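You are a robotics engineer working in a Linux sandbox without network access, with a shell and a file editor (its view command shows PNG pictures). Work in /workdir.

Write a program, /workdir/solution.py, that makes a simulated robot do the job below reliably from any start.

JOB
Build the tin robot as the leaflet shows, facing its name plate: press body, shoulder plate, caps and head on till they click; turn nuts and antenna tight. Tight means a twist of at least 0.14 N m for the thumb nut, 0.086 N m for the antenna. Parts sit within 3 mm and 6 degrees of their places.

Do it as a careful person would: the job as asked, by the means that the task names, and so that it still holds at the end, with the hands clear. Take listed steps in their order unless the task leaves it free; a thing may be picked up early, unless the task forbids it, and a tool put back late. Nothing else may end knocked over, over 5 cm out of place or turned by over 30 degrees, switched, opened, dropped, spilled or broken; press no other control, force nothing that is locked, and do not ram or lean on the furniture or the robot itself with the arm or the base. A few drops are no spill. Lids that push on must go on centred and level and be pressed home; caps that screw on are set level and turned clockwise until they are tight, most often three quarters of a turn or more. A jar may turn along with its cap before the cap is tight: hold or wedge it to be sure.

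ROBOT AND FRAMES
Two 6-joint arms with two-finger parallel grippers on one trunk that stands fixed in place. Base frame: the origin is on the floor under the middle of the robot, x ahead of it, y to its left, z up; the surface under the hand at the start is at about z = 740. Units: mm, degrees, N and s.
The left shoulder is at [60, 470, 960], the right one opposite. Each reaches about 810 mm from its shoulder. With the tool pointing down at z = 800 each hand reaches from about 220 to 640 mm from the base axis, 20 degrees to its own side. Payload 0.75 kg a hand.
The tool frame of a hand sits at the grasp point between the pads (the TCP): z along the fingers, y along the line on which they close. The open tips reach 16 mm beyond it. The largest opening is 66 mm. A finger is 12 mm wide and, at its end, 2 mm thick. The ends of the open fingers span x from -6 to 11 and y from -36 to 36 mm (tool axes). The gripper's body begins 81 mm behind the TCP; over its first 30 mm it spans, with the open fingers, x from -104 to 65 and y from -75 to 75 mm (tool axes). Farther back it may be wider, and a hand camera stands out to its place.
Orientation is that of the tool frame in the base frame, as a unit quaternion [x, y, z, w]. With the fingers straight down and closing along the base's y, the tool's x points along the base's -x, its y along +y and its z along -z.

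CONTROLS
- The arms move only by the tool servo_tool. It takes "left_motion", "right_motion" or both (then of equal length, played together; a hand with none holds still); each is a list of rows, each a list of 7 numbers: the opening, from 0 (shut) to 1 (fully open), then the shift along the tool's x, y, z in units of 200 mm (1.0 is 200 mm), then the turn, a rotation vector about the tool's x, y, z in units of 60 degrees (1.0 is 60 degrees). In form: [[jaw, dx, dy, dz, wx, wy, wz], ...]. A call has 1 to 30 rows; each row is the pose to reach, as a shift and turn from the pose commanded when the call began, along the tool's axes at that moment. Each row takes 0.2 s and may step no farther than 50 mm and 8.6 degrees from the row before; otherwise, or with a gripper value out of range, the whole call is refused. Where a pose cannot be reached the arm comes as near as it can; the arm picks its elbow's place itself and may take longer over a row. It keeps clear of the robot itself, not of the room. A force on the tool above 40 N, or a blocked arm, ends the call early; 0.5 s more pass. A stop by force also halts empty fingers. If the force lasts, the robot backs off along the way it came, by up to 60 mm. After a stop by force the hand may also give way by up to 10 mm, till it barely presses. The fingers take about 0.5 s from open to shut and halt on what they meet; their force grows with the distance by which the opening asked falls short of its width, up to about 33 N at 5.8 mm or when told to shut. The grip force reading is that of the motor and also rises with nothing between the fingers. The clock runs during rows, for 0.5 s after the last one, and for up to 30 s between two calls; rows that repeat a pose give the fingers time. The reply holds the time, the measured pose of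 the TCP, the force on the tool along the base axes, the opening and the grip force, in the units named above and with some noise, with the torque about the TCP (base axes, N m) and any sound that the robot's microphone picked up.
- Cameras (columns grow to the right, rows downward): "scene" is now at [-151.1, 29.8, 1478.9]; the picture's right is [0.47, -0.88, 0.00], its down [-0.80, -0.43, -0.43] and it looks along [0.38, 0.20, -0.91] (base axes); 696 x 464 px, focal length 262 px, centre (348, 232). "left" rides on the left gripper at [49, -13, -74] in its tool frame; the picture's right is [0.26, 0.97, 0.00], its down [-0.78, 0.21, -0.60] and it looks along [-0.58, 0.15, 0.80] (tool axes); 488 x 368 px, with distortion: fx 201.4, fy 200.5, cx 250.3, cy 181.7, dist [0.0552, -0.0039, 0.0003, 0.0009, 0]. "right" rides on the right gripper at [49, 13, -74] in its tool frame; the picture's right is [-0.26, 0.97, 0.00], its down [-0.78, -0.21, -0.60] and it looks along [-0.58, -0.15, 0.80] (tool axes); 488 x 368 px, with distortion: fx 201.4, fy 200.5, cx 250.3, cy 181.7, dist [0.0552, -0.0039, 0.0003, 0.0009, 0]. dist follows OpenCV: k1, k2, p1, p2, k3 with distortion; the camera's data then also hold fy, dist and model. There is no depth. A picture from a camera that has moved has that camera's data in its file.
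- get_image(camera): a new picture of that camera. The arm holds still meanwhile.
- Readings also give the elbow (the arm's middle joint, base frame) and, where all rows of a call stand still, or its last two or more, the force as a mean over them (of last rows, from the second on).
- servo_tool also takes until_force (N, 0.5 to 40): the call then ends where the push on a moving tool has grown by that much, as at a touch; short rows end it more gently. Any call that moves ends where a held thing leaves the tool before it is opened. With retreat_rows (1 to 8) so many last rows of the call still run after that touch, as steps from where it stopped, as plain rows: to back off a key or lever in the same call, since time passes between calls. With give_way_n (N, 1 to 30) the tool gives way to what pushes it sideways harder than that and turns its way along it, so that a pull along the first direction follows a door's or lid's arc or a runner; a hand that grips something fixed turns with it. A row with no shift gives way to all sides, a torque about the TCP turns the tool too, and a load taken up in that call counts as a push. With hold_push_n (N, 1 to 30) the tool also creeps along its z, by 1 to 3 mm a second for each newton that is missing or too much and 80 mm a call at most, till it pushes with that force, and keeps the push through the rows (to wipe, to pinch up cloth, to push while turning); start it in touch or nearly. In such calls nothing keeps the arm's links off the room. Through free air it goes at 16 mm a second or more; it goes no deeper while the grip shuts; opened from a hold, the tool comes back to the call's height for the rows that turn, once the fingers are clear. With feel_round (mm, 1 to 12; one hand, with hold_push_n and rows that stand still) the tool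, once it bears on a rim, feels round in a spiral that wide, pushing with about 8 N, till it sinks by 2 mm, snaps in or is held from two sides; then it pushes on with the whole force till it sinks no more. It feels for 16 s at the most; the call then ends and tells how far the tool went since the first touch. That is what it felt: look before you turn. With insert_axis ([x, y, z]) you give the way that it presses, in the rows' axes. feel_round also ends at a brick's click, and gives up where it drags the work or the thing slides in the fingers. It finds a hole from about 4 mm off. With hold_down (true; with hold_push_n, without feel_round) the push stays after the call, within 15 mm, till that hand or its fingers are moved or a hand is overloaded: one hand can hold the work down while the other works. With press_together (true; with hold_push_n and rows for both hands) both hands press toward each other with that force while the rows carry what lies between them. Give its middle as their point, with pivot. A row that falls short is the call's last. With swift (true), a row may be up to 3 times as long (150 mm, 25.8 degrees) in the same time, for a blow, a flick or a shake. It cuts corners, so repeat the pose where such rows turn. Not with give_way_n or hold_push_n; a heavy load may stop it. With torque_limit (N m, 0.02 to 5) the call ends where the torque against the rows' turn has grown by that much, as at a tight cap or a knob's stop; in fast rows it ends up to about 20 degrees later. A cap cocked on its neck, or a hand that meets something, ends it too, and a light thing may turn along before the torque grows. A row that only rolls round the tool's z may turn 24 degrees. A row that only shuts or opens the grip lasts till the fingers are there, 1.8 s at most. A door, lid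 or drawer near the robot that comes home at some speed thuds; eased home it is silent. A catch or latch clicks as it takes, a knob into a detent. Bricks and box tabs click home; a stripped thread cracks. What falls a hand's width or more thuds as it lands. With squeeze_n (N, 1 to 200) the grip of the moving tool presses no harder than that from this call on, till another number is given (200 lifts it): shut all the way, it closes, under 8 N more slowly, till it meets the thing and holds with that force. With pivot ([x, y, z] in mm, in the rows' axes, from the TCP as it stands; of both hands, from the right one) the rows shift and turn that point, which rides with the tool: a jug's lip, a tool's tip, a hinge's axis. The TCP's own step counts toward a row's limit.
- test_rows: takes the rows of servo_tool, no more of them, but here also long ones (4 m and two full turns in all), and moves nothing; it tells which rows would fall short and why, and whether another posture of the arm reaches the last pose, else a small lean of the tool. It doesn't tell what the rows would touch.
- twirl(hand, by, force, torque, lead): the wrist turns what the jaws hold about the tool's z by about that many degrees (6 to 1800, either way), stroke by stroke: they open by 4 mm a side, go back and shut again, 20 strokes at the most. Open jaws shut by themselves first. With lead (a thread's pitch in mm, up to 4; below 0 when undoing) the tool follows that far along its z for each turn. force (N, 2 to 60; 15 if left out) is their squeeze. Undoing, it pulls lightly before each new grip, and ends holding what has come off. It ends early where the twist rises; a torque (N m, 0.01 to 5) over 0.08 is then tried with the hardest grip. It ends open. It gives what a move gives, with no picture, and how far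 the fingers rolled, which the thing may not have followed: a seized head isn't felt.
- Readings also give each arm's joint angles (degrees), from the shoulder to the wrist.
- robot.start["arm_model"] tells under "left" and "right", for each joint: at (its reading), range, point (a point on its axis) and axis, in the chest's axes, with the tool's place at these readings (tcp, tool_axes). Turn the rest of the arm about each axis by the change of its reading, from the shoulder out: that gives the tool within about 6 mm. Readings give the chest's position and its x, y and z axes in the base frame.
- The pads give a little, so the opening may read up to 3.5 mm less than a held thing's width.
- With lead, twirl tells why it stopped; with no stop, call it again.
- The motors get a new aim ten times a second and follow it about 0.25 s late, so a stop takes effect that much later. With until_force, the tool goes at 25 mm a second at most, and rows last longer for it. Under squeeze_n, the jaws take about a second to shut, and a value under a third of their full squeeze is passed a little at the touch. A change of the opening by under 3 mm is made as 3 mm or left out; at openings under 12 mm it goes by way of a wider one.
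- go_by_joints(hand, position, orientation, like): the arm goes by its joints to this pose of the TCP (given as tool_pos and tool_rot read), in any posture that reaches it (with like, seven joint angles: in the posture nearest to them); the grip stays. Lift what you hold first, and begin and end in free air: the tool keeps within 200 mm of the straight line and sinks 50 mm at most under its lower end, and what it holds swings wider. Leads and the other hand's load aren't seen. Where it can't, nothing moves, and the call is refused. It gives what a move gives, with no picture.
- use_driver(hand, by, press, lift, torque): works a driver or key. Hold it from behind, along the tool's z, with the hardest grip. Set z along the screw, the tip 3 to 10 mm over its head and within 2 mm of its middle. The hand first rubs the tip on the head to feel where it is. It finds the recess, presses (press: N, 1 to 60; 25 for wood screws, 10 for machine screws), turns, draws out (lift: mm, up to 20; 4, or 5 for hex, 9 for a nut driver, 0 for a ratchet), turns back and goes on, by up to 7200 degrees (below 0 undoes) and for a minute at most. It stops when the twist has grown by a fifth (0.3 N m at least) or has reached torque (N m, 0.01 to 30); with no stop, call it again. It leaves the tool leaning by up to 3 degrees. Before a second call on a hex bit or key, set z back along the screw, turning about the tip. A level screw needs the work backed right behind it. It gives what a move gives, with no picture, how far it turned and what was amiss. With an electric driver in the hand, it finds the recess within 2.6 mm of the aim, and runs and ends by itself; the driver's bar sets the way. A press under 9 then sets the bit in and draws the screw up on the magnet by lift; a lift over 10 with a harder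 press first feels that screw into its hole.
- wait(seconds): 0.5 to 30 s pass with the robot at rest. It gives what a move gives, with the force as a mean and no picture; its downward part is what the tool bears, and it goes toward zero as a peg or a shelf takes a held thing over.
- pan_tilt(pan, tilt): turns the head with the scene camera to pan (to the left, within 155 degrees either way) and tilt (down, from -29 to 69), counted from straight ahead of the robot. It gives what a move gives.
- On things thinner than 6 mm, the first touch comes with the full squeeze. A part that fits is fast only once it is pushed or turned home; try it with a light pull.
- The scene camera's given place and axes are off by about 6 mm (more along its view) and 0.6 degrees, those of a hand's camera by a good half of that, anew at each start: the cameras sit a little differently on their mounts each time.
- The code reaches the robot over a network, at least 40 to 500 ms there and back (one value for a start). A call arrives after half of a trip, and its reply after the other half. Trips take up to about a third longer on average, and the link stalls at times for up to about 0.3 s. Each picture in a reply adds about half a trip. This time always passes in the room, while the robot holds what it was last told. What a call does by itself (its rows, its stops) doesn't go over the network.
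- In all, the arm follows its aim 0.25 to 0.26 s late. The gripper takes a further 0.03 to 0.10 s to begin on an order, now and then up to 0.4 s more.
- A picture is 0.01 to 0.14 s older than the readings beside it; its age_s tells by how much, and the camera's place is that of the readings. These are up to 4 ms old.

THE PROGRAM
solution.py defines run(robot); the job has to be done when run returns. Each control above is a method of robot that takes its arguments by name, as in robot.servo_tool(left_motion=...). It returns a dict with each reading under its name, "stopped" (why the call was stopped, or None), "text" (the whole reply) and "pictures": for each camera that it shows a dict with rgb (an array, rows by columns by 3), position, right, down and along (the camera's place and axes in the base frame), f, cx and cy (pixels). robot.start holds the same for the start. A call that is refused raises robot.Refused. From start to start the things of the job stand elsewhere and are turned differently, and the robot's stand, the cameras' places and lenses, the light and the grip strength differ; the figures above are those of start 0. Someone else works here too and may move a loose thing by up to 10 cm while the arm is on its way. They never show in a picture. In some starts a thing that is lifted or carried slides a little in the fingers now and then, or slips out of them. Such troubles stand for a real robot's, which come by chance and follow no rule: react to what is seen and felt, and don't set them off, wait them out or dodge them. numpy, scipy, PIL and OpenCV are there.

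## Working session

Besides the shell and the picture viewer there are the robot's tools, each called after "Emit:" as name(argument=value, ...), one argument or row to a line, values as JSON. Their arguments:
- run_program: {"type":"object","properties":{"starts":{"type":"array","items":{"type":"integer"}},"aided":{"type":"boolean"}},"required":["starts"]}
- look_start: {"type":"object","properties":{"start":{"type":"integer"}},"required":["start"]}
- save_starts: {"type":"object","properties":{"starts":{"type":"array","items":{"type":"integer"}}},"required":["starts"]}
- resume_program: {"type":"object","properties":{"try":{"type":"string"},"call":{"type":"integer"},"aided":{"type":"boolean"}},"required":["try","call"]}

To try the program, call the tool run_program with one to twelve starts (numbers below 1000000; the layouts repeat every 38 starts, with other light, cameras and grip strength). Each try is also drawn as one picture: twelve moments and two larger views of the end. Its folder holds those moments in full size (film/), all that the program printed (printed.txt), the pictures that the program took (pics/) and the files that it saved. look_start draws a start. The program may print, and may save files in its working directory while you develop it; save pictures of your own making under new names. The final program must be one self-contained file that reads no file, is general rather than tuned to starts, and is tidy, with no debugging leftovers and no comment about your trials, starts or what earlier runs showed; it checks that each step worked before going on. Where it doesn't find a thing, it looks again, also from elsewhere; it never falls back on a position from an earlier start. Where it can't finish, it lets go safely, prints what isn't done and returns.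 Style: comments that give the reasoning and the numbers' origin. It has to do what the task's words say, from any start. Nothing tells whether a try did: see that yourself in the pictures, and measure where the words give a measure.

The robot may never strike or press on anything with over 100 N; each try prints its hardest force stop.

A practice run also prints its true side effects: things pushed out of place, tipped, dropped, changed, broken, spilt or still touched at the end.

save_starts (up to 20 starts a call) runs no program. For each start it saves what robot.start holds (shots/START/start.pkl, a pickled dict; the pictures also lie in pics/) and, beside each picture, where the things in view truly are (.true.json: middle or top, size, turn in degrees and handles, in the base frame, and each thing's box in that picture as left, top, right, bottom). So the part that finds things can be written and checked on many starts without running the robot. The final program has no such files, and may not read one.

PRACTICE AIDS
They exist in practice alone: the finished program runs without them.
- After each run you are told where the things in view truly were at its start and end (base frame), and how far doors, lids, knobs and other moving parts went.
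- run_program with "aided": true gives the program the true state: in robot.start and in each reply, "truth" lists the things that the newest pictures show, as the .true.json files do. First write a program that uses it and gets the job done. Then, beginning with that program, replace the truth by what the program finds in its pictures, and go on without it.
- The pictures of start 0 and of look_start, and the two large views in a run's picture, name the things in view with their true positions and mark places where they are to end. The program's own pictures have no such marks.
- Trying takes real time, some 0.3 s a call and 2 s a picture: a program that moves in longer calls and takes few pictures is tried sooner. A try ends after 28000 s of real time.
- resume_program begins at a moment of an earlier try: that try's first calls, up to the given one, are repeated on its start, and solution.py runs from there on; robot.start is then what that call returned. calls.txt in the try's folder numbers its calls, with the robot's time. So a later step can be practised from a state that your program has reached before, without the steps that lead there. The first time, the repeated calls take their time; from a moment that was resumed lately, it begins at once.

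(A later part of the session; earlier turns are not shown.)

```bash
cd /workdir; cat src/i_build.py | tail -n +331; cat src/j_job.py
```

```text
        self.travel(arm, self.stroke(step, H, arm.grasp.grip, step.spin, 0.5)[1])
        self.gauge([arm], part, self.neighbours(step))
        arm.land(self.tool_at(step, gate + 16), self.tool_at(step, gate + self.HOVER), 2)
        postures = [arm.posture(self.tool_at(step, d), None, 0.5) for d in (gate / 2, step.stop, gate + 25)]
        point = apply(self.goal(step, 0.7 * gate), part.shape.centre * [1, 1, 0])
        watched = self.watch(self.right, point, [part, self.built(step.host)], [q for q in postures if q is not None])
        return [arm] + [self.right] * watched

    def feed(self, step, viewers):
        end, self.lead = step.stop + self.left.grasp.grip.short, np.zeros(6)
        if step.kind == 'panel':
            self.tuck_panel(step)
        else:
            for gate in step.gates:
                if self.whereabouts(step)[0] > gate + 8:
                    self.slide(step, gate + 4)
                tucked = step.kind == 'motor' and gate == step.gates[-1] and self.tuck_motor(step)
                if not tucked and not self.enter(step, gate, viewers):
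                    return
            self.slide(step, end - 1.5)
        if not step.finish and end + 1.5 < self.whereabouts(step)[0] < step.gates[-1] - 4:
            self.slide(step, end - 6)       # The soft arm needs more lead against a tight hole.

    def corner_first(self, step, slope):
        """Returns a function for the tool's pose with the part tilted onto one of its front corners.

        That corner is the one which leaves the arm the most room; x counts toward its side."""
        def poses(side):
            corner = shift(side * step.part.shape.high[0], step.part.shape.low[1])
            return lambda distance, x, y, share: self.tool_at(step, distance, to_step(
                shift(side * x, y) @ corner @ turn(Y, side * share * slope[1]) @ turn(X, share * slope[0]) @ inv(corner)))

        return min(map(poses, BOTH), key=lambda at: at(step.gates[0], 0, 0, 1)[2, 2]
                   + 9 * (self.left.posture(at(step.gates[0], 0, 0, 1.2)) is None))

    def tuck_motor(self, step):
        """The motor's pocket is square-edged and narrower than a landing's scatter. So a corner of the motor dips
        3 mm into it and slides to the pocket's corner, whose walls guide the rest. Returns whether it went in."""
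        arm, gate, at = self.left, step.gates[-1], self.corner_first(step, (7, 5))
        for _ in range(3):
            arm.land(at(gate + 5, -3, 3, 1), at(gate - 3.5, -3, 3, 1), 2, free=False)
            note('  tuck', *self.whereabouts(step), arm.force)
            arm.glide(at(gate - 4, 3, -3, 1), at(gate - 5, 3, -3, 0), at(gate - 9, 1, -1, 0), step=1.5)
            note('  tuck', *self.whereabouts(step), arm.force)
            if self.whereabouts(step)[0] < gate - 3:
                return True
        return False

    def tuck_panel(self, step):
        """The panel's slot leaves it 0.5 mm each way, and a corner that catches would swing it in the fingers.

        So one corner goes in first, leaning on the front wall and then on the slot's end, which guide the rest."""
        arm, (wall, slot), at = self.left, step.gates, self.corner_first(step, (0, 12))
        arm.land(at(wall + 8, -4, 1.5, 1), at(slot + 3.5, -4, 1.5, 1), 2, free=False)
        note('  tuck', *self.whereabouts(step), arm.force)
        arm.glide(at(slot + 3.5, -4, -1.8, 1), at(slot - 5, -4, -1.5, 1), step=1.5)
        note('  tuck', *self.whereabouts(step), arm.force)
        arm.glide(at(slot - 5, 1.5, -1.2, 0.75), at(slot - 5, 2.2, -1, 0), at(slot - 10, 1, -0.5, 0), at(step.stop, 0, 0, 0), step=1.5)
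        note('  tuck', *self.whereabouts(step), arm.force)

    def put_on(self, step):
        """Brings the part onto its pins, and checks with both cameras that it has not just slid in the fingers."""
        arm, part = self.left, step.part
        for _ in range(3):
            viewers = self.approach(step)
            self.line_up(step, viewers, step.gates[0] + self.HOVER)
            self.feed(step, viewers)
            self.belief.loosen(part.guess, [0.5, 0, 1.5, 0, 3, 0])
            self.gauge(viewers, part, self.neighbours(step))
            distance, error = self.whereabouts(step)
            note('  in place', distance, error)
            if step.finish == 'press' and arm.clicked:
                return viewers
            # Of a key that is in, only half of its round wing shows, which tells its angle poorly.
            if (distance < step.enough + arm.grasp.grip.short and np.linalg.norm(error[:3]) < 3
                    and np.linalg.norm(error[3:]) < (20 if part.kind == 'key' else 6)):
                return viewers
            if not self.draw_out(step):
                break
        raise Trouble('the %s stops %.0f mm short of its place' % (part.kind, distance))

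    def pull(self, step):
        """Takes the held part back off its pins. Returns False if it is caught there.

        A pull on a caught part would lift the stand. It shows as the arm staying behind in the first 10 mm."""
        arm, start, distance = self.left, self.left.T, self.whereabouts(step)[0]
        way = self.goal(step)[:3, :3] @ step.way
        arm.glide(shift(*(-10 * way)) @ start, step=3)
        if self.whereabouts(step)[0] < distance + 4.5:
            arm.glide(start, step=3)
            return False
        arm.glide(shift(*(-way * max(step.gates[0] + self.HOVER + 5 - distance, 12))) @ start, step=6)
        return True

    def draw_out(self, step):
        """Pulls the held part off, unless a thread or a catch has it. Returns False, with the hand empty, if it stays."""
        fast = self.left.clicked if step.finish == 'press' else step.finish and self.whereabouts(step)[0] < step.stop + 1.5
        if not fast and self.pull(step):
            return True
        note('  caught', self.whereabouts(step)[0])
        self.leave(step)
        return False

    def seat(self, step, spread, distance=0.0):
        """From now on the step's part counts as a piece of the robot."""
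        self.put(step.part, self.built(step.host), shift(*(-step.way * distance)) @ step.seat, spread)
        step.part.built, step.spin = True, 0

    def leave(self, step):
        """Lets go of the part in its place."""
        arm, grip = self.left, self.left.grasp.grip
        self.seat(step, [0.7, 0.7, 1.5, 0.7, 0.7, 2.5], step.stop if step.finish == 'screw' else grip.short)
        self.let_go(arm, grip.width + (5 if grip.short else 10), max(step.gates[0] - 20, 0) + 35)

    def locate(self, step, viewers):
        """Measures the part where it sits, or else higher up on its pins. Returns False if it is seen at neither."""
        part, others = step.part, self.neighbours(step)
        self.belief.loosen(self.built('stand').guess, [0.5, 0.5, 0, 0, 0, 0.4])
        for viewer in viewers:
            viewer.shoot()
        start, before, results = self.belief.save(), self.whereabouts(step)[0], []
        for distance in [before, *np.arange(0, step.gates[0] + 4, 4)]:
            self.belief.restore(start)
            if results:
                self.belief.loosen(part.guess, [1, 1, 2, 2, 2, 4])
                part.guess.move([*step.way * (before - distance), 0, 0, 0])
            results.append((self.fit(viewers, [part] + others, (8, 4, 2))[part], self.belief.save()))
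            if results[-1][0] > 0.6 or len(results) == 1 and part in self.hidden:
                self.belief.restore(results[-1][1])
                note('placed', step.kind, results[-1][0], *self.whereabouts(step))
                return True
        found, best = max(results, key=lambda result: result[0] + 0.08 * (result is results[0]))
        self.belief.restore(best)
        note('placed', step.kind, found, *self.whereabouts(step))
        return found > FOUND

    def misfit(self, step):
        """How far the part is off its place, as a share of the 3 mm and 6 degrees that the job allows.

        The head's and the arms' play adds to that of the plate and the hip under them, so it counts for more."""
        distance, error = self.whereabouts(step)
        error[5] *= 1.4 if step.kind in SWINGING else REPEAT.get(step.kind) != ROUND
        if step.kind == 'key':
            error[[2, 4]] = 0       # Its wing sinks as far as the hole's play allows, whatever is done.
        return max(math.hypot(distance, *error[:3]) / 3, np.linalg.norm(error[3:]) / 6)

    def hover(self, step):
        """Brings the open hand over a part that sits on the robot. Returns False if there is no room to grip it."""
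        arm, part = self.left, step.part
        steepest = 50 if step.kind in (*SWINGING, 'key') else 20 * (step.kind in RACKED)
        options = [Grasp(g.grip, g.spin, g.tilt, room=10) for g in grasps(part.kind)
                   if abs(g.tilt) <= steepest and not g.skew and (g.grip.final or step.kind == 'arm')]
        for _, grasp in self.best_holds(arm, part, self.obstacles([part, part.host]), options):
            self.park(self.right)
            self.travel(arm, arm.posture(part.T @ grasp.H @ shift(0, 0, -self.BACK), None, 0.5), Arm.FULL)
            arm.grasp = grasp
            return True
        return False

    def take_hold(self, step):
        T = step.part.T @ self.left.grasp.H
        self.left.land(T @ shift(0, 0, -30), T, 4, self.left.grasp.gape)

    def nudge(self, step, excess):
        """Grips the part and moves it to its place, and farther by a share `excess`, as the fingers and the pile give."""
        arm, part = self.left, step.part
        self.take_hold(step)
        arm.grip(0)
        distance, error = self.whereabouts(step)
        error[5] *= REPEAT.get(step.kind) != ROUND
        arm.glide(self.tool_at(step, -1.5, -error * [0, 0, 0, 0, 0, excess]), step=2)
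        note('  nudged', step.kind, distance, error, arm.force)
        self.seat(step, [0.7, 0.7, 1.5, 1, 1, 3])
        self.let_go(arm, arm.grasp.gape, self.BACK)

    def verify(self, step, viewers):
        """Sees to it that a part that was let go sits in its place. Returns False if it isn't there at all."""
        if viewers and self.locate(step, viewers) and self.misfit(step) < 0.6:
            return True
        if not self.hover(step):
            return self.locate(step, [self.left])
        for excess in (0.5, 1.2, 2, None):
            if not self.locate(step, [self.left]):
                return False
            if self.misfit(step) < 0.6 or excess is None:
                break
            self.nudge(step, excess)
        if self.misfit(step) > 1:
            print('The %s could not be set quite in its place.' % step.kind)
        return True

    def follow_stand(self, step, spin):
        """A stroke may rock the stand along by some millimetres and turn it, so it is measured anew."""
        self.belief.loosen(self.built('stand').guess, [2, 2, 0, 0, 0, spin])
        self.belief.loosen(step.part.guess, [0, 0, 1, 0, 0, 0])
        self.look([self.left], self.neighbours(step) + [step.part], reaches=(12, 8, 4, 2), search=16)
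        return self.robot_seen

    def screw(self, step):
        """Runs the part down its thread in strokes of the wrist, then tightens it by the torque that is read."""
        arm = self.left
        width, sense, slipped, idle = arm.grasp.grip.width, arm.linkage.sign, False, 0
        arm.grip(width + 14)
        self.park(self.right)
        for _ in range(18):
            if not arm.sure:
                arm.regain_aim()
            arm.roll(-165 - sense * arm.aim[5], 23.5)
            if not self.follow_stand(step, 1.5):
                raise Trouble('the stand is not where it was')
            # With the fingertips where its bottom began, the pads hold the part all the way down its thread.
            # The wrist's axis is near the pads' edge, where a part that gets tight may be squeezed out;
            # so on the last two turns it is taken nearer their middle.
            axis, last = self.goal(step), self.whereabouts(step)[0] < 1.8
            ahead = unit(np.cross(arm.T[:3, 1], -axis[:3, 2]))
            T = pose(apply(axis, [0, 0, step.stop + 16.2]), np.c_[ahead, np.cross(ahead, axis[:3, 2]), -axis[:3, 2]])
            T = T @ shift(-2.5 if slipped else -1.3 * last)
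            arm.land(raised(T, 6), T, 2, free=False)
            arm.lean = np.zeros(6)
            # This squeeze holds twice the torque that ends a stroke, and slips before it harms the thread.
            arm.play([arm.command(arm.posture(T, None, 0.5), arm.lean)] * 3, 0, squeeze_n=round(380 / width))
            # A stop comes 0.25 s late, so the last strokes are slower.
            by, rate = (270, 9) if last else (300, 16)
            stopped = slipped or arm.roll(by, rate, torque_limit=0.08)
            note('  stroke', self.whereabouts(step)[0], arm.T[:3, 3] - T[:3, 3], arm.opening, arm.q[5], arm.twist, stopped)
            if stopped and self.tighten(step):
                self.let_go(arm, width + 14, 40)
                if not self.follow_stand(step, 5):
                    self.check_stand()
                return
            slipped, idle = arm.opening < width - 3.5, idle + (last and not stopped)
            if idle > 4 and not slipped and step.kind == 'nut':
                self.turn_over(step)
                idle = 0
            arm.grip(width + 14)
        raise Trouble('the %s does not get tight' % step.kind)

    def turn_over(self, step):
        """A nut that fell may stand upside down, which doesn't show. It then spins at the bottom of its rod without
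        taking the thread, and a pull takes it off."""
        arm, part = self.left, step.part
        arm.grip(0, squeeze_n=200)
        self.put(part, arm, inv(arm.T) @ part.T, [1.2, 0.3, 0.8, 1.5, 2, 1], arm.grasp.grip.pad)
        part.built = False
        if not self.pull(step):
            return self.seat(step, [0.3, 0.3, 1, 0.3, 0.3, 1])
        self.put_away(arm)
        self.lay(part, part.T @ shift(0, 0, part.shape.high[2]) @ UNDER)
        raise Trouble('the nut does not take the thread')

    def tighten(self, step):
        """The wrist's own friction reads as up to 0.08 N m, and the reading scatters by 0.03 N m."""
        arm, twists = self.left, []
        least = arm.grasp.grip.width - 3.5
        if arm.opening > least:
            arm.grip(0, squeeze_n=200)
        while arm.opening > least:
            if len(twists) > 1 and np.mean(twists[-2:]) > step.torque + 0.12:
                return True
            if len(twists) == 9 or abs(arm.aim[5]) > 170:
                break
            arm.roll(3, 1.5)
            twists.append(arm.twist)
            note('  twist', arm.twist, arm.q[5], arm.aim[5], arm.opening)
        return False

    def press(self, step, T):
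        """Pushes harder and harder with the tool at T, till there is a click or the hand slides past the part's place.

        Push fits take up to 25 N; the push stays under the 40 N at which the robot stops by itself."""
        arm = self.left
        way = self.goal(step)[:3, :3] @ step.way
        rest = arm.command(arm.posture(T, None, 0.5), arm.lean)
        for force in range(14, 60, 7):
            if not arm.clicked and self.push(step) < 31 and (arm.T - T)[:3, 3] @ way < 2.5:
                arm.play([rest + arm.bend(way * force)] * 2)
                note('  press', force, *self.whereabouts(step), arm.force, (arm.T - T)[:3, 3])
        T = shift(*way * max((arm.T - T)[:3, 3] @ way, 0)) @ T
        arm.play([arm.command(arm.posture(T, None, 0.5), arm.lean)])

    def push_home(self, step):
        """A fit may be tighter than the pads' friction; the fingertips then push on the part from above."""
        arm, (point, jaw) = self.left, PUSHES[step.kind]
        if not self.hover(step):
            raise Trouble('the left hand can not get at the %s again' % step.kind)
        if self.locate(step, [arm]):
            T = self.goal(step) @ pose(point, arm.grasp.H) @ shift(-3.6, 0, -16.2)
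            arm.grip(jaw)
            arm.land(raised(T, 50), T, 4, free=False)
            self.press(step, T)
            arm.glide(raised(T, 60), step=12)
            if not arm.clicked:
                raise Trouble('the %s does not click' % step.kind)


# ---------------------------------------------------------------------------
# The job: the leaflet's steps in turn, each tried again from a fresh look when it fails.
# ---------------------------------------------------------------------------

class Job(Builder):
    TRIES = 9

    def open_step(self):
        return next((step for step in self.steps if not step.done), None)

    def choose(self, step):
        """The nearest loose part for the step, after a look at the table."""
        kin = [part for part in self.kit if part.kind == step.kind and not part.built]
        self.take_stock([])
        if not any(part in self.parts for part in kin):
            self.take_stock([part.root for part in kin])
        if not any(part in self.parts for part in kin):
            # What fell may be propped up against something, in a way that no draft explains.
            for point in sorted(self.puzzles, key=lambda point: np.linalg.norm(point - kin[0].root.whence))[:2]:
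                self.shove(point, min(kin[0].shape.radius, 40))
            raise Trouble('the %s was not found' % step.kind)
        return min((part for part in kin if part in self.parts), key=lambda part: np.linalg.norm(part.centre - self.left.linkage.shoulder))

    def set_up(self):
        self.take_stock(self.kit)
        if not self.built('stand').guess:
            raise Trouble('the stand was not found')
        self.prepare_site()
        note_stage(self, 'set up')

    def carry_out(self, step):
        """Takes up the step where the last attempt left it."""
        arm, viewers = self.left, []
        if step.begun:
            self.check_stand()
        step.begun = True
        if arm.held and arm.held is not step.part:
            self.put_away(arm)
        if not (step.part and step.part.built):
            if not arm.held:
                step.part = self.choose(step)
                self.fetch(step.part, self.final_grasps(step))
                arm.clicked = False
                note_stage(self, 'held ' + step.kind)
                if arm.thudded:
                    raise Trouble('something was heard to fall')
            viewers = self.put_on(step)
            if step.finish == 'press':
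                self.press(step, self.tool_at(step, 0, self.lead))
            if step.finish == 'screw':
                self.seat(step, [0.3, 0.3, 1, 0.3, 0.3, 1], step.stop)
            else:
                self.leave(step)
        elif step.finish == 'screw':
            if not (self.hover(step) and self.locate(step, [arm])):
                self.look_for(step)
                if not self.hover(step):
                    raise Trouble('the left hand can not get at the %s again' % step.kind)
            self.take_hold(step)
        if step.finish == 'press' and not arm.clicked:
            viewers = []
            self.push_home(step)
        if step.finish == 'screw':
            self.screw(step)
        elif not self.verify(step, viewers):
            self.look_for(step)
        self.park(self.right)
        step.done = True
        note_stage(self, 'done ' + step.kind)

    def look_for(self, step):
        """The part is not seen in its place. If it isn't on the table either, the light has hidden it."""
        part = step.part
        part.built = False
        self.lose(part)
        self.take_stock([part])
        if part.guess:
            step.done = False
            raise Trouble('the %s has fallen off' % part.kind)
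        print('The %s is not clearly seen in its place, but it is nowhere else.' % part.kind)
        self.seat(step, [0.7, 0.7, 1.5, 0.7, 0.7, 2.5])

    def straighten(self):
        """Tightening the antenna swings the head round in its neck; the arms have as much play, and the key works out."""
        for step in reversed(self.steps):
            if step.kind in (*SWINGING, 'key'):
                self.belief.loosen(step.part.guess, [0.7, 0.7, 0.7, 1, 1, 3])
                self.verify(step, [])

    def audit(self):
        """Looks the robot over from round about, for what sits loosely on it may have been knocked off."""
        self.check_stand()
        loose, best = [step for step in self.steps if step.done and not step.finish], {}
        parts = [part for part in self.kit if part.built]
        for arm, yaws in product(self.arms, ((-60, -40, -80), (0, 15, -15), (60, 40, 80))):
            q = self.viewpoint(arm, np.mean([part.centre for part in parts], axis=0), yaws, (30, 45, 15))
            if loose and q is not None and not arm.held:
                self.park(arm.other)
                self.travel(arm, q, Arm.FULL)
                for step in loose:
                    self.belief.loosen(step.part.guess, [0.4, 0.4, 0.1, 0.1, 0.1, 0.5])
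                found = self.look([arm], parts, reaches=(8, 4, 2), search=24)
                best.update({step: max(found[step.part], best.get(step, 0)) for step in loose
                             if self.robot_seen and self.seen[step.part] >= 20})
        note('audit', {step.kind: round(share, 2) for step, share in best.items()})
        for step in loose:
            if best.get(step, 1) < FOUND:
                self.look_for(step)
        self.left.thudded = self.right.thudded = False

    def advance(self):
        """Does the first step that is still open. Returns False if there is none, and a last look finds all in order."""
        step = self.open_step()
        if step is None or self.left.thudded:
            self.audit()
        if step is None:
            self.straighten()
        else:
            self.carry_out(step)
        return step is not None

    def back_off(self, arm):
        """Draws an empty hand out from between things, along its fingers if it can."""
        if arm.jaw < arm.opening + 2:
            arm.grip(arm.opening + 12)
        if self.gaps(arm, arm.balls(), self.obstacles()).min() < 15:
            for T in (arm.T @ shift(0, 0, -35), raised(arm.T, 35)):
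                if arm.posture(T, arm.q, 0.5) is not None:
                    arm.glide(T, step=10)
                    break

    def recover(self, thorough):
        """Brings both hands into free air, empty. What came from the rack can't stand, so it is kept at first."""
        step = self.open_step()
        for arm in self.arms:
            part, feeding = arm.held, False
            if part and step and part is step.part and self.built('stand').guess:
                distance, error = self.whereabouts(step)
                feeding = distance < step.gates[0] + self.HOVER + 3 and np.linalg.norm(error[:3]) < 15
            if part and self.empty(arm):
                # What left the fingers over its pins has most likely slid down them; that is checked later.
                if feeding:
                    self.seat(step, [0.7, 0.7, 1.5, 0.7, 0.7, 2.5], step.stop * (step.finish == 'screw'))
                else:
                    self.lose(part)
            elif part and arm.stops > 1:
                # A load that keeps the arm from moving has caught on something.
                self.lose(part)
            if not arm.held:
                self.back_off(arm)
            elif feeding:
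                self.draw_out(step)
        for arm in self.arms:
            if arm.held and (thorough or arm.held.kind not in RACKED):
                self.put_away(arm)

    def check_stand(self):
        """A mishap may have shifted the stand, so an empty hand's camera measures it anew."""
        stand = self.built('stand')
        if not stand.guess:
            self.take_stock([stand])
        if not stand.guess:
            raise Trouble('the stand was not found')
        for arm in self.arms:
            q = None if arm.held else self.viewpoint(arm, stand.centre, (0, 25, -25, 50, -50), (25, 12, 40))
            if q is not None:
                self.park(arm.other)
                self.travel(arm, q, Arm.FULL)
                self.belief.loosen(stand.guess, [3, 3, 0, 0, 0, 3])
                self.sight(arm, stand, 24)
                return

    def attempt(self, action):
        for tries in range(self.TRIES):
            try:
                if tries:
                    self.recover(tries % 3 == 0)
                return action()
            except (Trouble, ArithmeticError, LookupError, StopIteration, ValueError) as trouble:
                print('Trouble: %s.' % trouble)
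                note_error(trouble)
                note_stage(self, 'TROUBLE %s' % trouble)
        raise Trouble('it failed %d times over' % self.TRIES)

    def finish(self):
        self.recover(True)
        for arm in self.arms:
            self.park(arm)

    def run(self):
        try:
            self.attempt(self.set_up)
            if all(self.attempt(self.advance) for _ in range(2 * len(self.steps))):
                raise Trouble('parts keep falling off')
            print('The robot is built.')
        except Trouble as trouble:
            left = [step.kind for step in self.steps if not step.done] or ['the last check']
            print('Giving up, as %s. Not done: %s.' % (trouble, ', '.join(left)))
        try:
            self.attempt(self.finish)
        except Trouble:
            print('The hands could not be taken clear.')


def run(robot):
    Job(robot).run()
```

```bash
cd /workdir; cat src/b_parts.py; cat xp.py; cat t.py
```

```text
# ---------------------------------------------------------------------------
# The parts, as measured in close pictures. Each frame has its origin in the
# middle of the part's bottom, z up, the robot's front toward -y and its key
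# side toward +x. Outlines are up to 0.8 mm under size, as the edges are bevelled.
# ---------------------------------------------------------------------------

TABLE, RED, BLUE, YELLOW, ORANGE, BLACK, STEEL, CREAM, WOOD, HOLE, FINGER = range(11)
BRASS = YELLOW      # The cameras can not tell the two apart.
TABLE_Z = 740.0
PIXEL_CENTRE = 0.5
EDGE_NOISE = 1.0
SWELL, SLIDE = 0.4, 0.15
FOUND = 0.4
FRONT, REAR, RIGHT, LEFT, UNDER = turn(X, 90), turn(X, -90), turn(Y, 90), turn(Y, -90), turn(X, 180)
BOTH = (-1, 1)


def hole(diameter, x, y, z, weight=1.0):
    return Mark(circle(diameter / 2, 16), HOLE, shift(x, y, z), weight)


def wall(w, d, z0, z1, x, y):
    return box(w, d, z0, z1, BLUE, x, y, crease=0, outline=0)


def claw():
    a = np.array([-50, -20, 20, 60, 90, 120, 160, 200, 230]) * RAD
    outline = np.c_[np.cos(a), np.sin(a)] * 13.8 + [0, -65.4]
    return Solid([(5, outline), (11, outline)], RED, crease=0, outline=0.3)


def dome(radius, z0, z1):
    a = np.array([0, 20, 40, 60, 80]) * RAD
    return [(0, radius)] + list(zip(z0 + (z1 - z0) * np.sin(a), radius * np.cos(a)))


def finger(side):
    """A finger with its pad at y = 0, in the tool's axes: a wedge, the bulge of its hinge, and its root."""
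    mirror = np.diag([1.0, side, 1, 1])

    def section(x0, x1, y0, y1):
        return np.array([[x1, y1], [x0, y1], [x0, y0], [x1, y0]])

    root = section(-23, 24, 7.3, 25.8)
    return Shape(Solid([(-55, section(-26, 23, 6.8, 31)), (16.2, section(-1.3, 8.6, 0, 1.8))], FINGER, mirror, crease=0),
                 rod(19, 12, 25.8, FINGER, at=mirror @ shift(18, 0, -49.5) @ REAR, n=20, crease=0),
                 Solid([(-85, root), (-55, root)], FINGER, mirror, crease=0, outline=0))


FINGERS = {side: finger(side) for side in BOTH}
PALM = Shape(box(74, 150, -115, -81, FINGER), box(70, 50, -140, -81, FINGER, x=-69), box(70, 70, -220, -115, FINGER),
             box(30, 50, -100, -68, FINGER, x=50))
# The robot's own deck in the base frame, as far as test_rows reports it.
DECK = Shape(box(600, 1200, 0, 837, BLACK, x=-121))
# The leaflet leans back by 30 degrees from its foot line, which lies along y; its prop is behind it.
LEAFLET = Shape(Solid([(0, rect(230, 440) + [110, 0]), (270, rect(8, 440) + [154, 0])], CREAM))
SHAPES = {
    'stand': Shape(box(129.1, 99.2, 2.5, 14.7, BLACK, corner=2, crease=0.3),
                   *[rod(5.6, 15, 100, STEEL, s * 22, 6, n=12) for s in BOTH],
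                   *[rod(4.5, 15, 24, STEEL, s * 22, -18, n=12, outline=0.5) for s in BOTH]),
    'foot': Shape(box(31.4, 56.4, 0.6, 16, RED, corner=4.7), hole(7, 0, 11.6, 16), Mark(circle(3.5, 16), HOLE, shift(0, 11.6, 0.6) @ UNDER),
                  *[Mark(rect(22, 3), STEEL, shift(0, y, 16.3)) for y in (-9, -15, -21)]),
    'leg': Shape(rod(24, 0.5, 46, STEEL, crease=1), hole(6.7, 0, 0, 46), Mark(circle(3.35, 16), HOLE, shift(0, 0, 0.5) @ UNDER)),
    'hip': Shape(box(80, 56, 0, 4.3, YELLOW, corner=1), box(69, 45.1, 4.3, 11, YELLOW),
                 *[Mark(circle(3.35, 16), HOLE, shift(s * 22) @ face) for s in BOTH for face in (shift(0, 0, 11), UNDER)]),
    'nut': Shape(rod(19.4, 0.4, 14, BRASS), hole(6.5, 0, 0, 14), Mark(circle(3.25, 16), HOLE, shift(0, 0, 0.4) @ UNDER)),
    'body': Shape(box(80, 56, 0, 72, BLUE, corner=3, hides=False), wall(74, 50, 26, 45.4, 0, 0), wall(74, 8.5, 45, 65, 0, -20.4),
                  *[wall(78, 3.8, 0, 72, 0, s * 26) for s in BOTH], *[wall(3.8, 54, 0, 72, s * 38, 0) for s in BOTH],
                  Mark(rect(12.6, 12.6), BRASS, shift(40, 3.8, 47.5) @ RIGHT), Mark(rect(12, 12), BLACK, shift(40.2, 3.8, 47.5) @ RIGHT, 0),
                  Mark(rect(40, 13), STEEL, shift(0, -28, 13.5) @ FRONT, 0), Mark(rect(44, 27), HOLE, shift(0, -28, 46.5) @ FRONT, 0),
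                  Mark(rect(72.2, 48.4), BLUE, shift(0, 0, 72), 0.5), Mark(rect(72.2, 48.4), BLUE, UNDER, 0.5)),
    'motor': Shape(box(35.2, 25.3, 0.2, 34, BRASS), Mark(np.array([[2, -6], [14.2, 0], [2, 6]]), RED, shift(0, 0, 34)),
                   Mark(rect(5.7, 5.7), HOLE, shift(17.7, 0, 18.5) @ RIGHT),
                   Mark(circle(10), STEEL, shift(-6.2, -12.8, 18.8) @ FRONT, 0), Mark(circle(5.8), RED, shift(9.3, -12.8, 11) @ FRONT, 0)),
    'key': Shape(box(25.4, 36, -1.9, 1.9, STEEL, corner=9.4, at=FRONT), box(42, 3.6, -1.8, 1.8, STEEL, x=-33.7)),
    'panel': Shape(box(55.8, 3.8, 0, 35.2, CREAM),
                   *[Mark(rect(6.4, 6.4), colour, shift(x, -2, 8.8) @ FRONT)
                     for x, colour in ((-13.3, RED), (-4.4, YELLOW), (13.3, BLUE))]),
    'rack': Shape(box(149.8, 44, 0, 14, WOOD, corner=1), box(7.5, 13.6, 14, 26.6, WOOD, 12.2, crease=0.2, outline=0.3)),
    'shoulder': Shape(box(124, 56, 6.2, 11.8, RED, corner=5), box(72, 48, 0, 6.2, RED, outline=0.3, crease=0),
                      *[box(8, 8, 11.8, 27.6, STEEL, s * 52) for s in BOTH],
                      *[rod(5.2, 27.6, 35.4, STEEL, s * 52, n=12) for s in BOTH],
                      rod(18.5, 11.8, 21.1, STEEL), box(11.8, 11.8, 21.1, 32.8, STEEL)),
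    'arm': Shape(box(20.8, 22.7, 0, 15.8, BLUE, corner=2.8), Mark(rect(8.9, 8.9), HOLE, shift(0, 0, 15.8)),
                 rod(14.3, 11.4, 54, STEEL, at=shift(0, 0, 8) @ FRONT, n=12, outline=0.4, crease=0), claw()),
    'cap': Shape(lathe(dome(10.5, 8.4, 15.8), YELLOW, crease=0), Mark(circle(3, 16), HOLE, UNDER, 0.5)),
    'ring': Shape(rod(29.8, 0.6, 10, BLACK), Mark(circle(10), BLACK, shift(0, 0, 10)), hole(19, 0, 0, 10.2, 0)),
    'head': Shape(box(47.8, 41.6, 0, 37, BLUE, corner=4.5), rod(5.3, 37, 54.8, STEEL, n=12),
                  *[rod(13.1, 23.9, 26.9, RED, at=shift(0, 0, 20.3) @ side, n=16) for side in (LEFT, RIGHT)],
                  *[Mark(circle(5.5, 12), YELLOW, shift(s * 11, -20.8, 24) @ FRONT, 0) for s in BOTH],
                  Mark(rect(28, 7), HOLE, shift(0, -20.8, 8.5) @ FRONT, 0), Mark(rect(12.6, 12.6), HOLE, UNDER, 0.5)),
    'crown': Shape(lathe([(0, 15.7), (8.4, 15.7), (10, 13.8)], ORANGE), hole(6.1, 0, 0, 10), Mark(circle(3.05, 16), HOLE, UNDER)),
    'antenna': Shape(rod(17.4, 0.3, 13.6, STEEL), rod(2.8, 13.6, 38, STEEL, n=8, crease=0), ball(9.4, 41, RED),
                     Mark(circle(3.3, 16), HOLE, UNDER)),
}

TWINS = ('foot', 'leg', 'nut', 'arm', 'cap')
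RACKED = {'key': (55, 0, 23), 'panel': (-39.5, 0, 4)}       # Where these two stand in the rack's slot.
# After how many degrees about its z a part looks the same again; ROUND parts are tried in steps of 15.
ROUND = 15
REPEAT = {'stand': 360, 'leg': ROUND, 'nut': ROUND, 'cap': ROUND, 'ring': ROUND, 'crown': ROUND, 'antenna': ROUND,
          'hip': 180, 'shoulder': 180}
ENDS_ALIKE = ('leg', 'nut', 'ring')
SWINGING = ('head', 'arm')      # Their square holes leave them some 5 degrees of play each way.
# The directions of each part that can be upward as it lies on the table, first the one in which such a kit is
# laid out. The antenna's ball sinks by 8 degrees; the head can also lie aslant on its rod's tip, and the key
# can stand on its wing's rim and its shaft's tip.
RESTS = {'stand': [Z], 'rack': [Z], 'foot': [Z, -Z, X, -X], 'leg': [Z, Y], 'hip': [Z, -Z], 'nut': [Z, Y],
         'body': [Y, Z, -Y, -Z, X, -X], 'motor': [Z, Y, -Y, X, -X, -Z], 'panel': [-Y, Y, Z],
         'shoulder': [Z], 'arm': [Z, -Z], 'cap': [Z, Y, -Z], 'ring': [Z, Y], 'crown': [Z, -Z, Y],
         'head': [Y, -Y, Z, X, -X] + [unit(up) for s in BOTH for up in ((0, s, -1.02), (s, 0, -1.19))],
         'antenna': [turn(X, -8)[:3, 1], Z], 'key': [Y, turn(Y, 19)[:3, 2]]}


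def resting(shape, up):
    """The pose of a shape on the table, with its direction `up` upward and its middle over the origin."""
    R = turn(np.cross(up, Z) if abs(up[2]) < 0.9999 else X, angle_between(up, Z))
    # The outlines of standing parts begin just above their bottoms, where the edges are bevelled.
    bottom = 0 if up[2] > 0.999 and shape.low[2] >= 0 else apply(R, shape.vertices)[:, 2].min()
    return shift(*-apply(R, shape.centre)[:2], TABLE_Z - bottom) @ R


def settled(shape, P):
    """Where a part comes to rest when it is let go at P: one that leans a little rocks upright."""
    up = P[2, :3]
    if not 0.9 < up[2] < 0.9999 or shape.low[2] < -1:
        return P
    R = turn(np.cross(P[:3, 2], Z), angle_between(up, Z)) @ P
    return pose([*P[:2, 3], TABLE_Z], R)
# helpers for experiments
import dev
from dev import *
import pickle as _p
class G: every={}; n=0; t0=time.time(); quiet=False
def note(*a):
    if not G.quiet: open('out.txt','a').write('%d '%G.n+' '.join('%.2f'%x if isinstance(x,float) else str(x) for x in a)+'\n')
def note_joints(arm):
    if G.quiet: return
    import re
    T,ax,pt=arm.linkage.frames(arm.q); M=np.array(eval(re.search(arm.side+r'_ft_torque: (\[.*?\])',arm.text).group(1)))
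    tau=np.cross(ax,T[:3,3]-pt)@arm.force/1000+ax@M
    open('joints.txt','a').write(' '.join('%.3f'%x for x in np.r_[G.n,arm.side=='left',arm.sure,arm.q,arm.aim,arm.lean,tau])+'\n')
def note_fit(sc,viewers,views,parts,found,seen,jump):
    if G.quiet: return
    note('    fit',''.join(v.side[0] for v in viewers),' '.join('%s %.2f/%d'%(p.kind,found[p],seen[p]) for p in parts),'jump %.1f'%jump)
    for v,S in zip(viewers,views): cv2.imwrite('ov_%04d%s.jpg'%(G.n,v.side[0]),overlay(S,2,False))
def note_drafts(view,blob,best):
    note('    blob',len(blob),view.ground(blob.mean(0),12)[0][:2].round(),' | '.join('%s %s %d g%d q%.2f l%d'%(d.part.kind,'xyz'[np.abs(d.rest[2,:3]).argmax()]+'+-'[int(d.rest[2,:3].sum()<0)],heading((d.P@inv(d.rest))[:3,0]),d.gain,d.quality,d.lead) for d in sorted(best,key=lambda d:-d.lead)[:3]))
def note_error(e):
    if not isinstance(e,Trouble):
        import traceback; note('EXCEPTION',traceback.format_exc())
def note_view(sc,arm,point):
    if not G.quiet: sc.truth=sc.robot.truth; save(sc,'view',point)
def note_stage(sc,tag):
    if G.quiet: return
    sc.truth=sc.robot.truth; save(sc,tag)
    k=tag.split()[-1]
    if sc.truth and tag.startswith('done'):
        for cam in ('left',): 
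            note('   truth',[(np.round(to_step(inv(truth_pose(st)[1])@truth_pose(t)[1]),1).tolist()) for st in sc.truth if st['name']=='robot stand' for t in sc.truth if NAME.get(t['name'])==k and t['foot_top_z'][0]>750])
def report(sc):
    seen={}
    def grab(cam):
        sc.robot.get_image(camera=cam)
        for t in sc.robot.truth or []: seen[t['name'],tuple(np.round(t['centre']))]=t
    grab('scene'); st=sc.built('stand')
    for arm,yaw,z in ((sc.left,0,200),(sc.right,0,200)):
        p=st.T[:3,3]+z*Z; f=heading(p-arm.linkage.shoulder)
        for pitch,d in product((45,30,60),(200,240,280)):
            q=arm.posture(sc.aimed(arm,p,downward(p,f+yaw,pitch),d,(0,-.5)))
            if q is not None and sc.gaps(arm,arm.balls(q),sc.obstacles()).min()>15:
                sc.travel(arm,q,66); grab(arm.side); sc.park(arm); break
    json.dump(list(seen.values()),open('final.json','w'))
for _k in ('note_error','note_stage','note','note_joints','note_fit','note_drafts','note_view'): setattr(dev,_k,globals()[_k])
class Rec:
    "wraps the robot: counts calls and logs"
    def __init__(s,robot,n0=0): s.r=robot; s.start=robot.start; s.Refused=robot.Refused; G.n=n0; s.truth=robot.start.get('truth'); s.log=open('log.txt','a'); s.last=robot.start
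    def __getattr__(s,k):
        f=getattr(s.r,k)
        def call(**kw):
            t0=time.time()
            try: r=f(**kw)
            except s.Refused as e:
                note('REFUSED',k,e); raise
            G.n+=1; s.last=r
            if r.get('truth'):
                s.truth=r['truth']
                for t in r['truth']: G.every[t['name'],tuple(np.round(t['centre']))]=t
            t=r['text']; s.log.write('#%d %s %s real %.1f\n%s\n'%(G.n,k,{a:(b if 'motion' not in a else len(b)) for a,b in kw.items()},time.time()-t0,t if k!='get_image' else '')); s.log.flush()
            extra=[l for l in t.split('\n') if l and k!='get_image' and not l.startswith(('time_s','left_','right_','chest','head pan','left joints allow','right joints allow'))]
            if extra: note('  >>',k,' | '.join(extra)[:400])
            return r
        return call
class _P(_p.Pickler):
    def persistent_id(s,o):
        if isinstance(o,Rec): return 'robot'
        if o is Finder.UNKNOWN: return 'unknown'
        if isinstance(o,Shape):
            for k,v in SHAPES.items():
                if o is v: return 'shape:'+k
        if isinstance(o,Grip):
            for k,v in GRIPS.items():
                if o in v: return 'grip:%s:%d'%(k,v.index(o))
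class _U(_p.Unpickler):
    def persistent_load(s,i): return s.robot if i=='robot' else Finder.UNKNOWN if i=='unknown' else SHAPES[i[6:]] if i[0]=='s' else GRIPS[i.split(':')[1]][int(i.split(':')[2])]
def save(obj,tag='',point=None):
    obj.point=point
    for a in obj.arms: a.picture.maps={}
    _P(open('ck_%d.pkl'%G.n,'wb')).dump((G.n,obj)); note('CHECKPOINT',tag,'real %.0f'%(time.time()-G.t0))
def load(path,robot=None):
    u=_U(open('/workdir/runs/'+path,'rb')); u.robot=robot; G.n,obj=u.load()
    new=[Step(*s) for s in STEPS]
    for a,b in zip(getattr(obj,'steps',[]),new):
        a.__dict__.update({k:v for k,v in b.__dict__.items() if k not in('part','spin','done','begun')}); a.__dict__.setdefault('begun',False)
    for a in obj.arms: a.__dict__.setdefault('clicked',False); a.__dict__.setdefault('thudded',False); a.__dict__.setdefault('calls',0); a.__dict__.setdefault('stops',0); a.picture.maps={}
    if hasattr(obj.left,'grasp') and not hasattr(obj.left.grasp.grip,'flat'): obj.left.grasp.grip.flat=False; obj.left.grasp.grip.short=0
    for p in obj.kit: p.__dict__.setdefault('ups',RESTS[p.kind][:1]); p.__dict__.setdefault('doubted',False); p.__dict__.setdefault('misses',0); p.__dict__.setdefault('whence',np.zeros(3))
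    return obj
def stub(sc,things,extra=()):
    for n,T in [truth_pose(t) for t in things if t['name'] in NAME]+list(extra):
        if n not in('key','panel'): sc.lay(Part(n),T)
def hull(pts): return ConvexHull(np.array(pts,float)).equations
class Aided(Builder):
    def seek(s,arm,part):
        c=[truth_pose(t)[1] for t in s.robot.truth if NAME.get(t['name'])==part.kind]
        note('SEEK',part.kind,len(c))
        if c and part.host is None: s.lay(part,min(c,key=lambda T:np.linalg.norm(T[:3,3]-part.T[:3,3])))
        s.fit([arm],[part],(12,8,4,2),30)
def setup4(robot):
    sc=Aided(robot); R=lambda k,up,x,y,yaw:(k,shift(x,y)@turn(Z,yaw)@resting(SHAPES[k],np.array(up,float)))
    things=json.load(open('/workdir/shots/4/pics/000_scene.true.json'))['things']
    stub(sc,things,[R('shoulder',Z,328.4,-37.9,65),R('head',Y,364+3,-385-7,-30),R('cap',Z,534,-101,0),R('cap',Z,640,-215,0),R('antenna',Y,594,-110,66),R('rack',Z,635.3,361.8,-84)])
    rack=sc.parts[-1]
    for n,T in [truth_pose(t) for t in things]:
        if n in('key','panel'): sc.put(Part(n),rack,inv(rack.T)@T,[1,.5,.5,2,1,1])
    sc.parts[0].built=True
    sc.fixtures=[(shift(712,156,740),LEAFLET)]; sc.table=hull([(270,-620),(270,790),(980,790),(980,-620)])
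    sc.steps=[Step(*s) for s in STEPS]
    return sc
def nearest(sc,step):
    step.part=min((p for p in sc.parts if p.kind==step.kind and not p.built),key=lambda p:np.linalg.norm(p.centre-sc.left.linkage.shoulder))
def do(sc,k):
    step=sc.steps[k]; nearest(sc,step); sc.fetch(step.part,sc.final_grasps(step)); save(sc,'held %d %s'%(k,step.kind))
    v=sc.put_on(step); save(sc,'in %d'%k)
    if step.finish=='screw': sc.screw(step)
    else:
        if step.finish=='press': sc.press(step)
        sc.leave(step,v)
    save(sc,'done %d %s'%(k,step.kind))
def why(sc,arm,part,g,P=None,obs=None):
    P=part.T if P is None else P; T=sc.tool_for(P,g); q=arm.posture(T)
    if q is None: return 'ik'
    way=[q]+[arm.posture(U,q,2.0) for U in (T@shift(0,0,-20),T@shift(0,0,-sc.BACK),raised(T,30))]
    if any(p is None for p in way): return 'ik2'
    b=np.concatenate([arm.balls(p,g.gape) for p in way[:3]])
    o=['low %.1f self %.1f'%(b[:,2].min()-740,part.shape.gaps(apply(inv(P),b[:,:3]),b[:,3]).min())]
    for p in sc.parts:
        d=p.shape.gaps(apply(inv(p.T),b[:,:3]),b[:,3]).min()
        if d<6 and p is not part: o.append('%s %.1f'%(p.kind,d))
    o.append('fix %.1f'%min(s.gaps(apply(inv(U),b[:,:3]),b[:,3]).min() for U,s in sc.fixtures)); o.append('tab %.1f'%(b[:,2]-b[:,3]-740)[b[:,3]>=5].min())
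    return ' '.join(o)
def why_seat(sc,step,g):
    arm=sc.left; out=[]
    for spin in range(0,360,max(REPEAT.get(step.kind,360),90)):
        way=[arm.posture(sc.goal(step,d,spin)@g.H,None,3.) for d in (step.gates[0]+20,step.gates[0],step.gates[0]/2,0)]
        if any(q is None for q in way): out.append('ik'); continue
        b=np.concatenate([arm.balls(q,g.grip.width+6) for q in way])
        out.append(str([(p.kind,round(float(d),1)) for p in sc.parts if p is not step.part for d in [p.shape.gaps(apply(inv(p.T),b[:,:3]),b[:,3]).min()] if d<4]))
    return out
def dry(sc,verbose=True):
    fin=lambda g:g.grip.final and not g.tilt; moves=0; fails=[]; t0=time.time()
    site=sc.choose_site(); st=sc.built('stand'); cor=sc.corridor(st.T[:2,3],site)
    if np.linalg.norm(site-st.T[:2,3])>=25:
        for p in sc.loose():
            if sc.within(p,cor):
                try: a,g,P=sc.next_move(p,[g for g in grasps(p.kind) if fin(g)],cor); sc.lay(p,P); moves+=1
                except Trouble as e: fails.append('clear '+p.kind)
        sc.lay(st,shift(*(site-st.T[:2,3]))@st.T)
    clear=moves
    for step in sc.steps:
        nearest(sc,step); t=time.time(); f=sc.final_grasps(step); p=step.part
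        try:
            for n in range(5):
                a,g,P=sc.next_move(p,f)
                if verbose: print(step.kind,a.side,g.grip.centre,g.spin,g.tilt,p.centre,P is not None and P[:3,3],'%.1f'%(time.time()-t))
                if P is None: break
                sc.lay(p,P); moves+=1
            else: fails.append('loop '+p.kind)
        except Trouble as e:
            fails.append(p.kind)
            if verbose:
                print(e,p.centre,time.time()-t)
                for g in grasps(p.kind):
                    if (g.tilt==0 or p.T[2,2]<.5 and abs(g.tilt) in (40,50)) and g.spin%180==0 and verbose>1: print('    ',g.grip.centre,g.spin,g.tilt,[why(sc,a,p,g) for a in sc.arms],why_seat(sc,step,g) if g.tilt==0 else '')
        sc.put(p,sc.built(step.host),step.seat,np.ones(6)); p.built=True
    return site,clear,moves,fails,round(time.time()-t0)
def tr(robot,name,sc=None):
    robot.get_image(camera='right'); 
    note('TRUTH',[(t['centre'],t['yaw'],t['tilt'],t['foot_top_z']) for t in robot.truth if name in t['name']])
from xp import *
G.quiet=True
import dev
ims=[]
def nd(view,blob,best):
    print('    blob',len(blob))
    for d in best: print('%s %s %d g%d q%.2f s%.2f l%d'%(d.part.kind,d.rest[2,:3].round(1),heading((d.P@inv(d.rest))[:3,0]),d.gain,d.quality,d.support,d.lead))
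    for d in best[:8]:
        pal=np.array([[90,140,90],[0,0,255],[200,80,0],[0,220,255],[0,120,255],[0,0,0],[160,160,160],[220,240,255],[90,140,200],[60,0,60],[30,30,30],[255,255,255]],np.uint8)
        c=blob.mean(0).astype(int); im=pal[d.colours][max(c[1]-70,0):c[1]+70,c[0]-70:c[0]+70]; ims.append(im)
dev.note_drafts=nd
for n in (424,426):
    sc=load('068_start65/ck_%d.pkl'%n)
    h=[]; p=sc.scan(sc.left,sc.point,h)
mont(ims,'v/a.png',8,1.3)
```

```bash
cd /workdir; sed -i 's/d.quality,d.support,d.lead))/d.quality,getattr(d,"support",-1),d.lead))/' t.py; python t.py; grep -n -v -e ' blob ' -e 'stops so far' runs/068_start65/out.txt | awk -F: '{print $0}' | grep -E ':(41[0-9]|42[0-9]|43[0-9]) ' | cut -c1-220
```

```text
    blob 9871
body [ 0.  0. -1.] 68 g11505 q0.90 s0.79 l-245
body [ 0.  0. -1.] -111 g11470 q0.90 s-1.00 l0
body [0. 0. 1.] -111 g11481 q0.90 s0.79 l-154
body [0. 0. 1.] 68 g11475 q0.90 s0.79 l0
body [-1.  0.  0.] 68 g11151 q0.82 s0.81 l-576
body [-1.  0.  0.] -111 g11106 q0.81 s0.81 l-814
body [1. 0. 0.] 68 g10860 q0.80 s0.58 l-765
body [1. 0. 0.] -111 g10798 q0.79 s0.61 l-1048
body [0. 1. 0.] -111 g9592 q0.89 s0.69 l-1228
body [0. 1. 0.] 67 g9584 q0.89 s0.68 l-1233
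body [ 0. -1.  0.] -111 g7444 q0.69 s0.69 l-3297
body [ 0. -1.  0.] 158 g6629 q0.51 s0.47 l-5053
    blob 3885
    blob 6026
body [ 0.  0. -1.] 67 g6962 q0.95 s0.78 l88
body [ 0.  0. -1.] -112 g6839 q0.94 s-1.00 l-88
460:410     fit l body 0.77/234 jump 1.0
461:411   grasp miss [-1.53 -0.75  0.8   0.11  0.01  0.1 ] [0.7 0.4 2.2] [ 0.18  0.04  0.23 -0.01 -0.22  0.05]
462:413   >> servo_tool stopped in row 3 (left hand): the held thing left the tool; the commanded pose is now the measured one
463:413 CHECKPOINT TROUBLE the left arm was stopped: stopped in row 3 (left hand): the held thing left the tool; the commanded pose is now the measured one real 1116
464:418     fit l stand 0.77/123 foot 0.79/92 foot 0.74/101 leg 0.57/11 leg 0.62/13 hip 0.78/148 nut 0.71/36 nut 0.77/36 jump 1.5
465:422 lead [452.49 403.89 752.  ] 1 0 ['body']
466:424 CHECKPOINT view real 1128
467:424     fit l rack 0.81/76 key 0.61/36 panel 0.73/37 motor 0.84/23 jump 0.5
469:424     fit l body 0.79/153 jump 0.2
471:426 CHECKPOINT view real 1133
472:426     fit l rack 0.80/74 key 0.56/25 panel 0.68/17 jump 0.6
474:426     fit l body 0.78/98 jump 0.9
475:426   found body [437.41 388.77 775.96] [ 0.  0. -1.] 67.49
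476:426 lead [437.41 388.77 775.96] 0 1 []
477:428 CHECKPOINT view real 1135
478:428     fit l rack 0.81/97 body 0.72/114 key 0.53/57 panel 0.46/4 jump 1.2
479:428 move body left [-38. -12.   6.] 0 -130 0 [437.56 389.07 775.94] [471.13 408.09 768.  ]
480:430     fit l body 0.80/158 jump 0.7
481:431   grasp miss [ 0.97 -1.13 -2.76  0.11 -0.05  0.13] [ 8.7 -2.4 -3.2] [ 0.21  0.02  0.11  0.04 -0.1   0.04]
482:434     fit l body 0.84/111 jump 0.4
483:434   in hand [ 0.07 -1.3   2.22 -0.19  0.1   0.18] 3.50
484:436     fit l body 0.80/110 jump 0.5
485:436   in hand [ 0.15 -1.35  2.29 -0.09 -0.17  0.05] 3.50
486:437   set down miss [ 1.18  1.44 -1.77 -0.    0.19 -0.37] [-4.2  0.5  3.2]
487:439 move body left [-38. -12.  66.] 180 50 0 [442.75 389.71 768.  ] [446.17 389.01 744.86]
```

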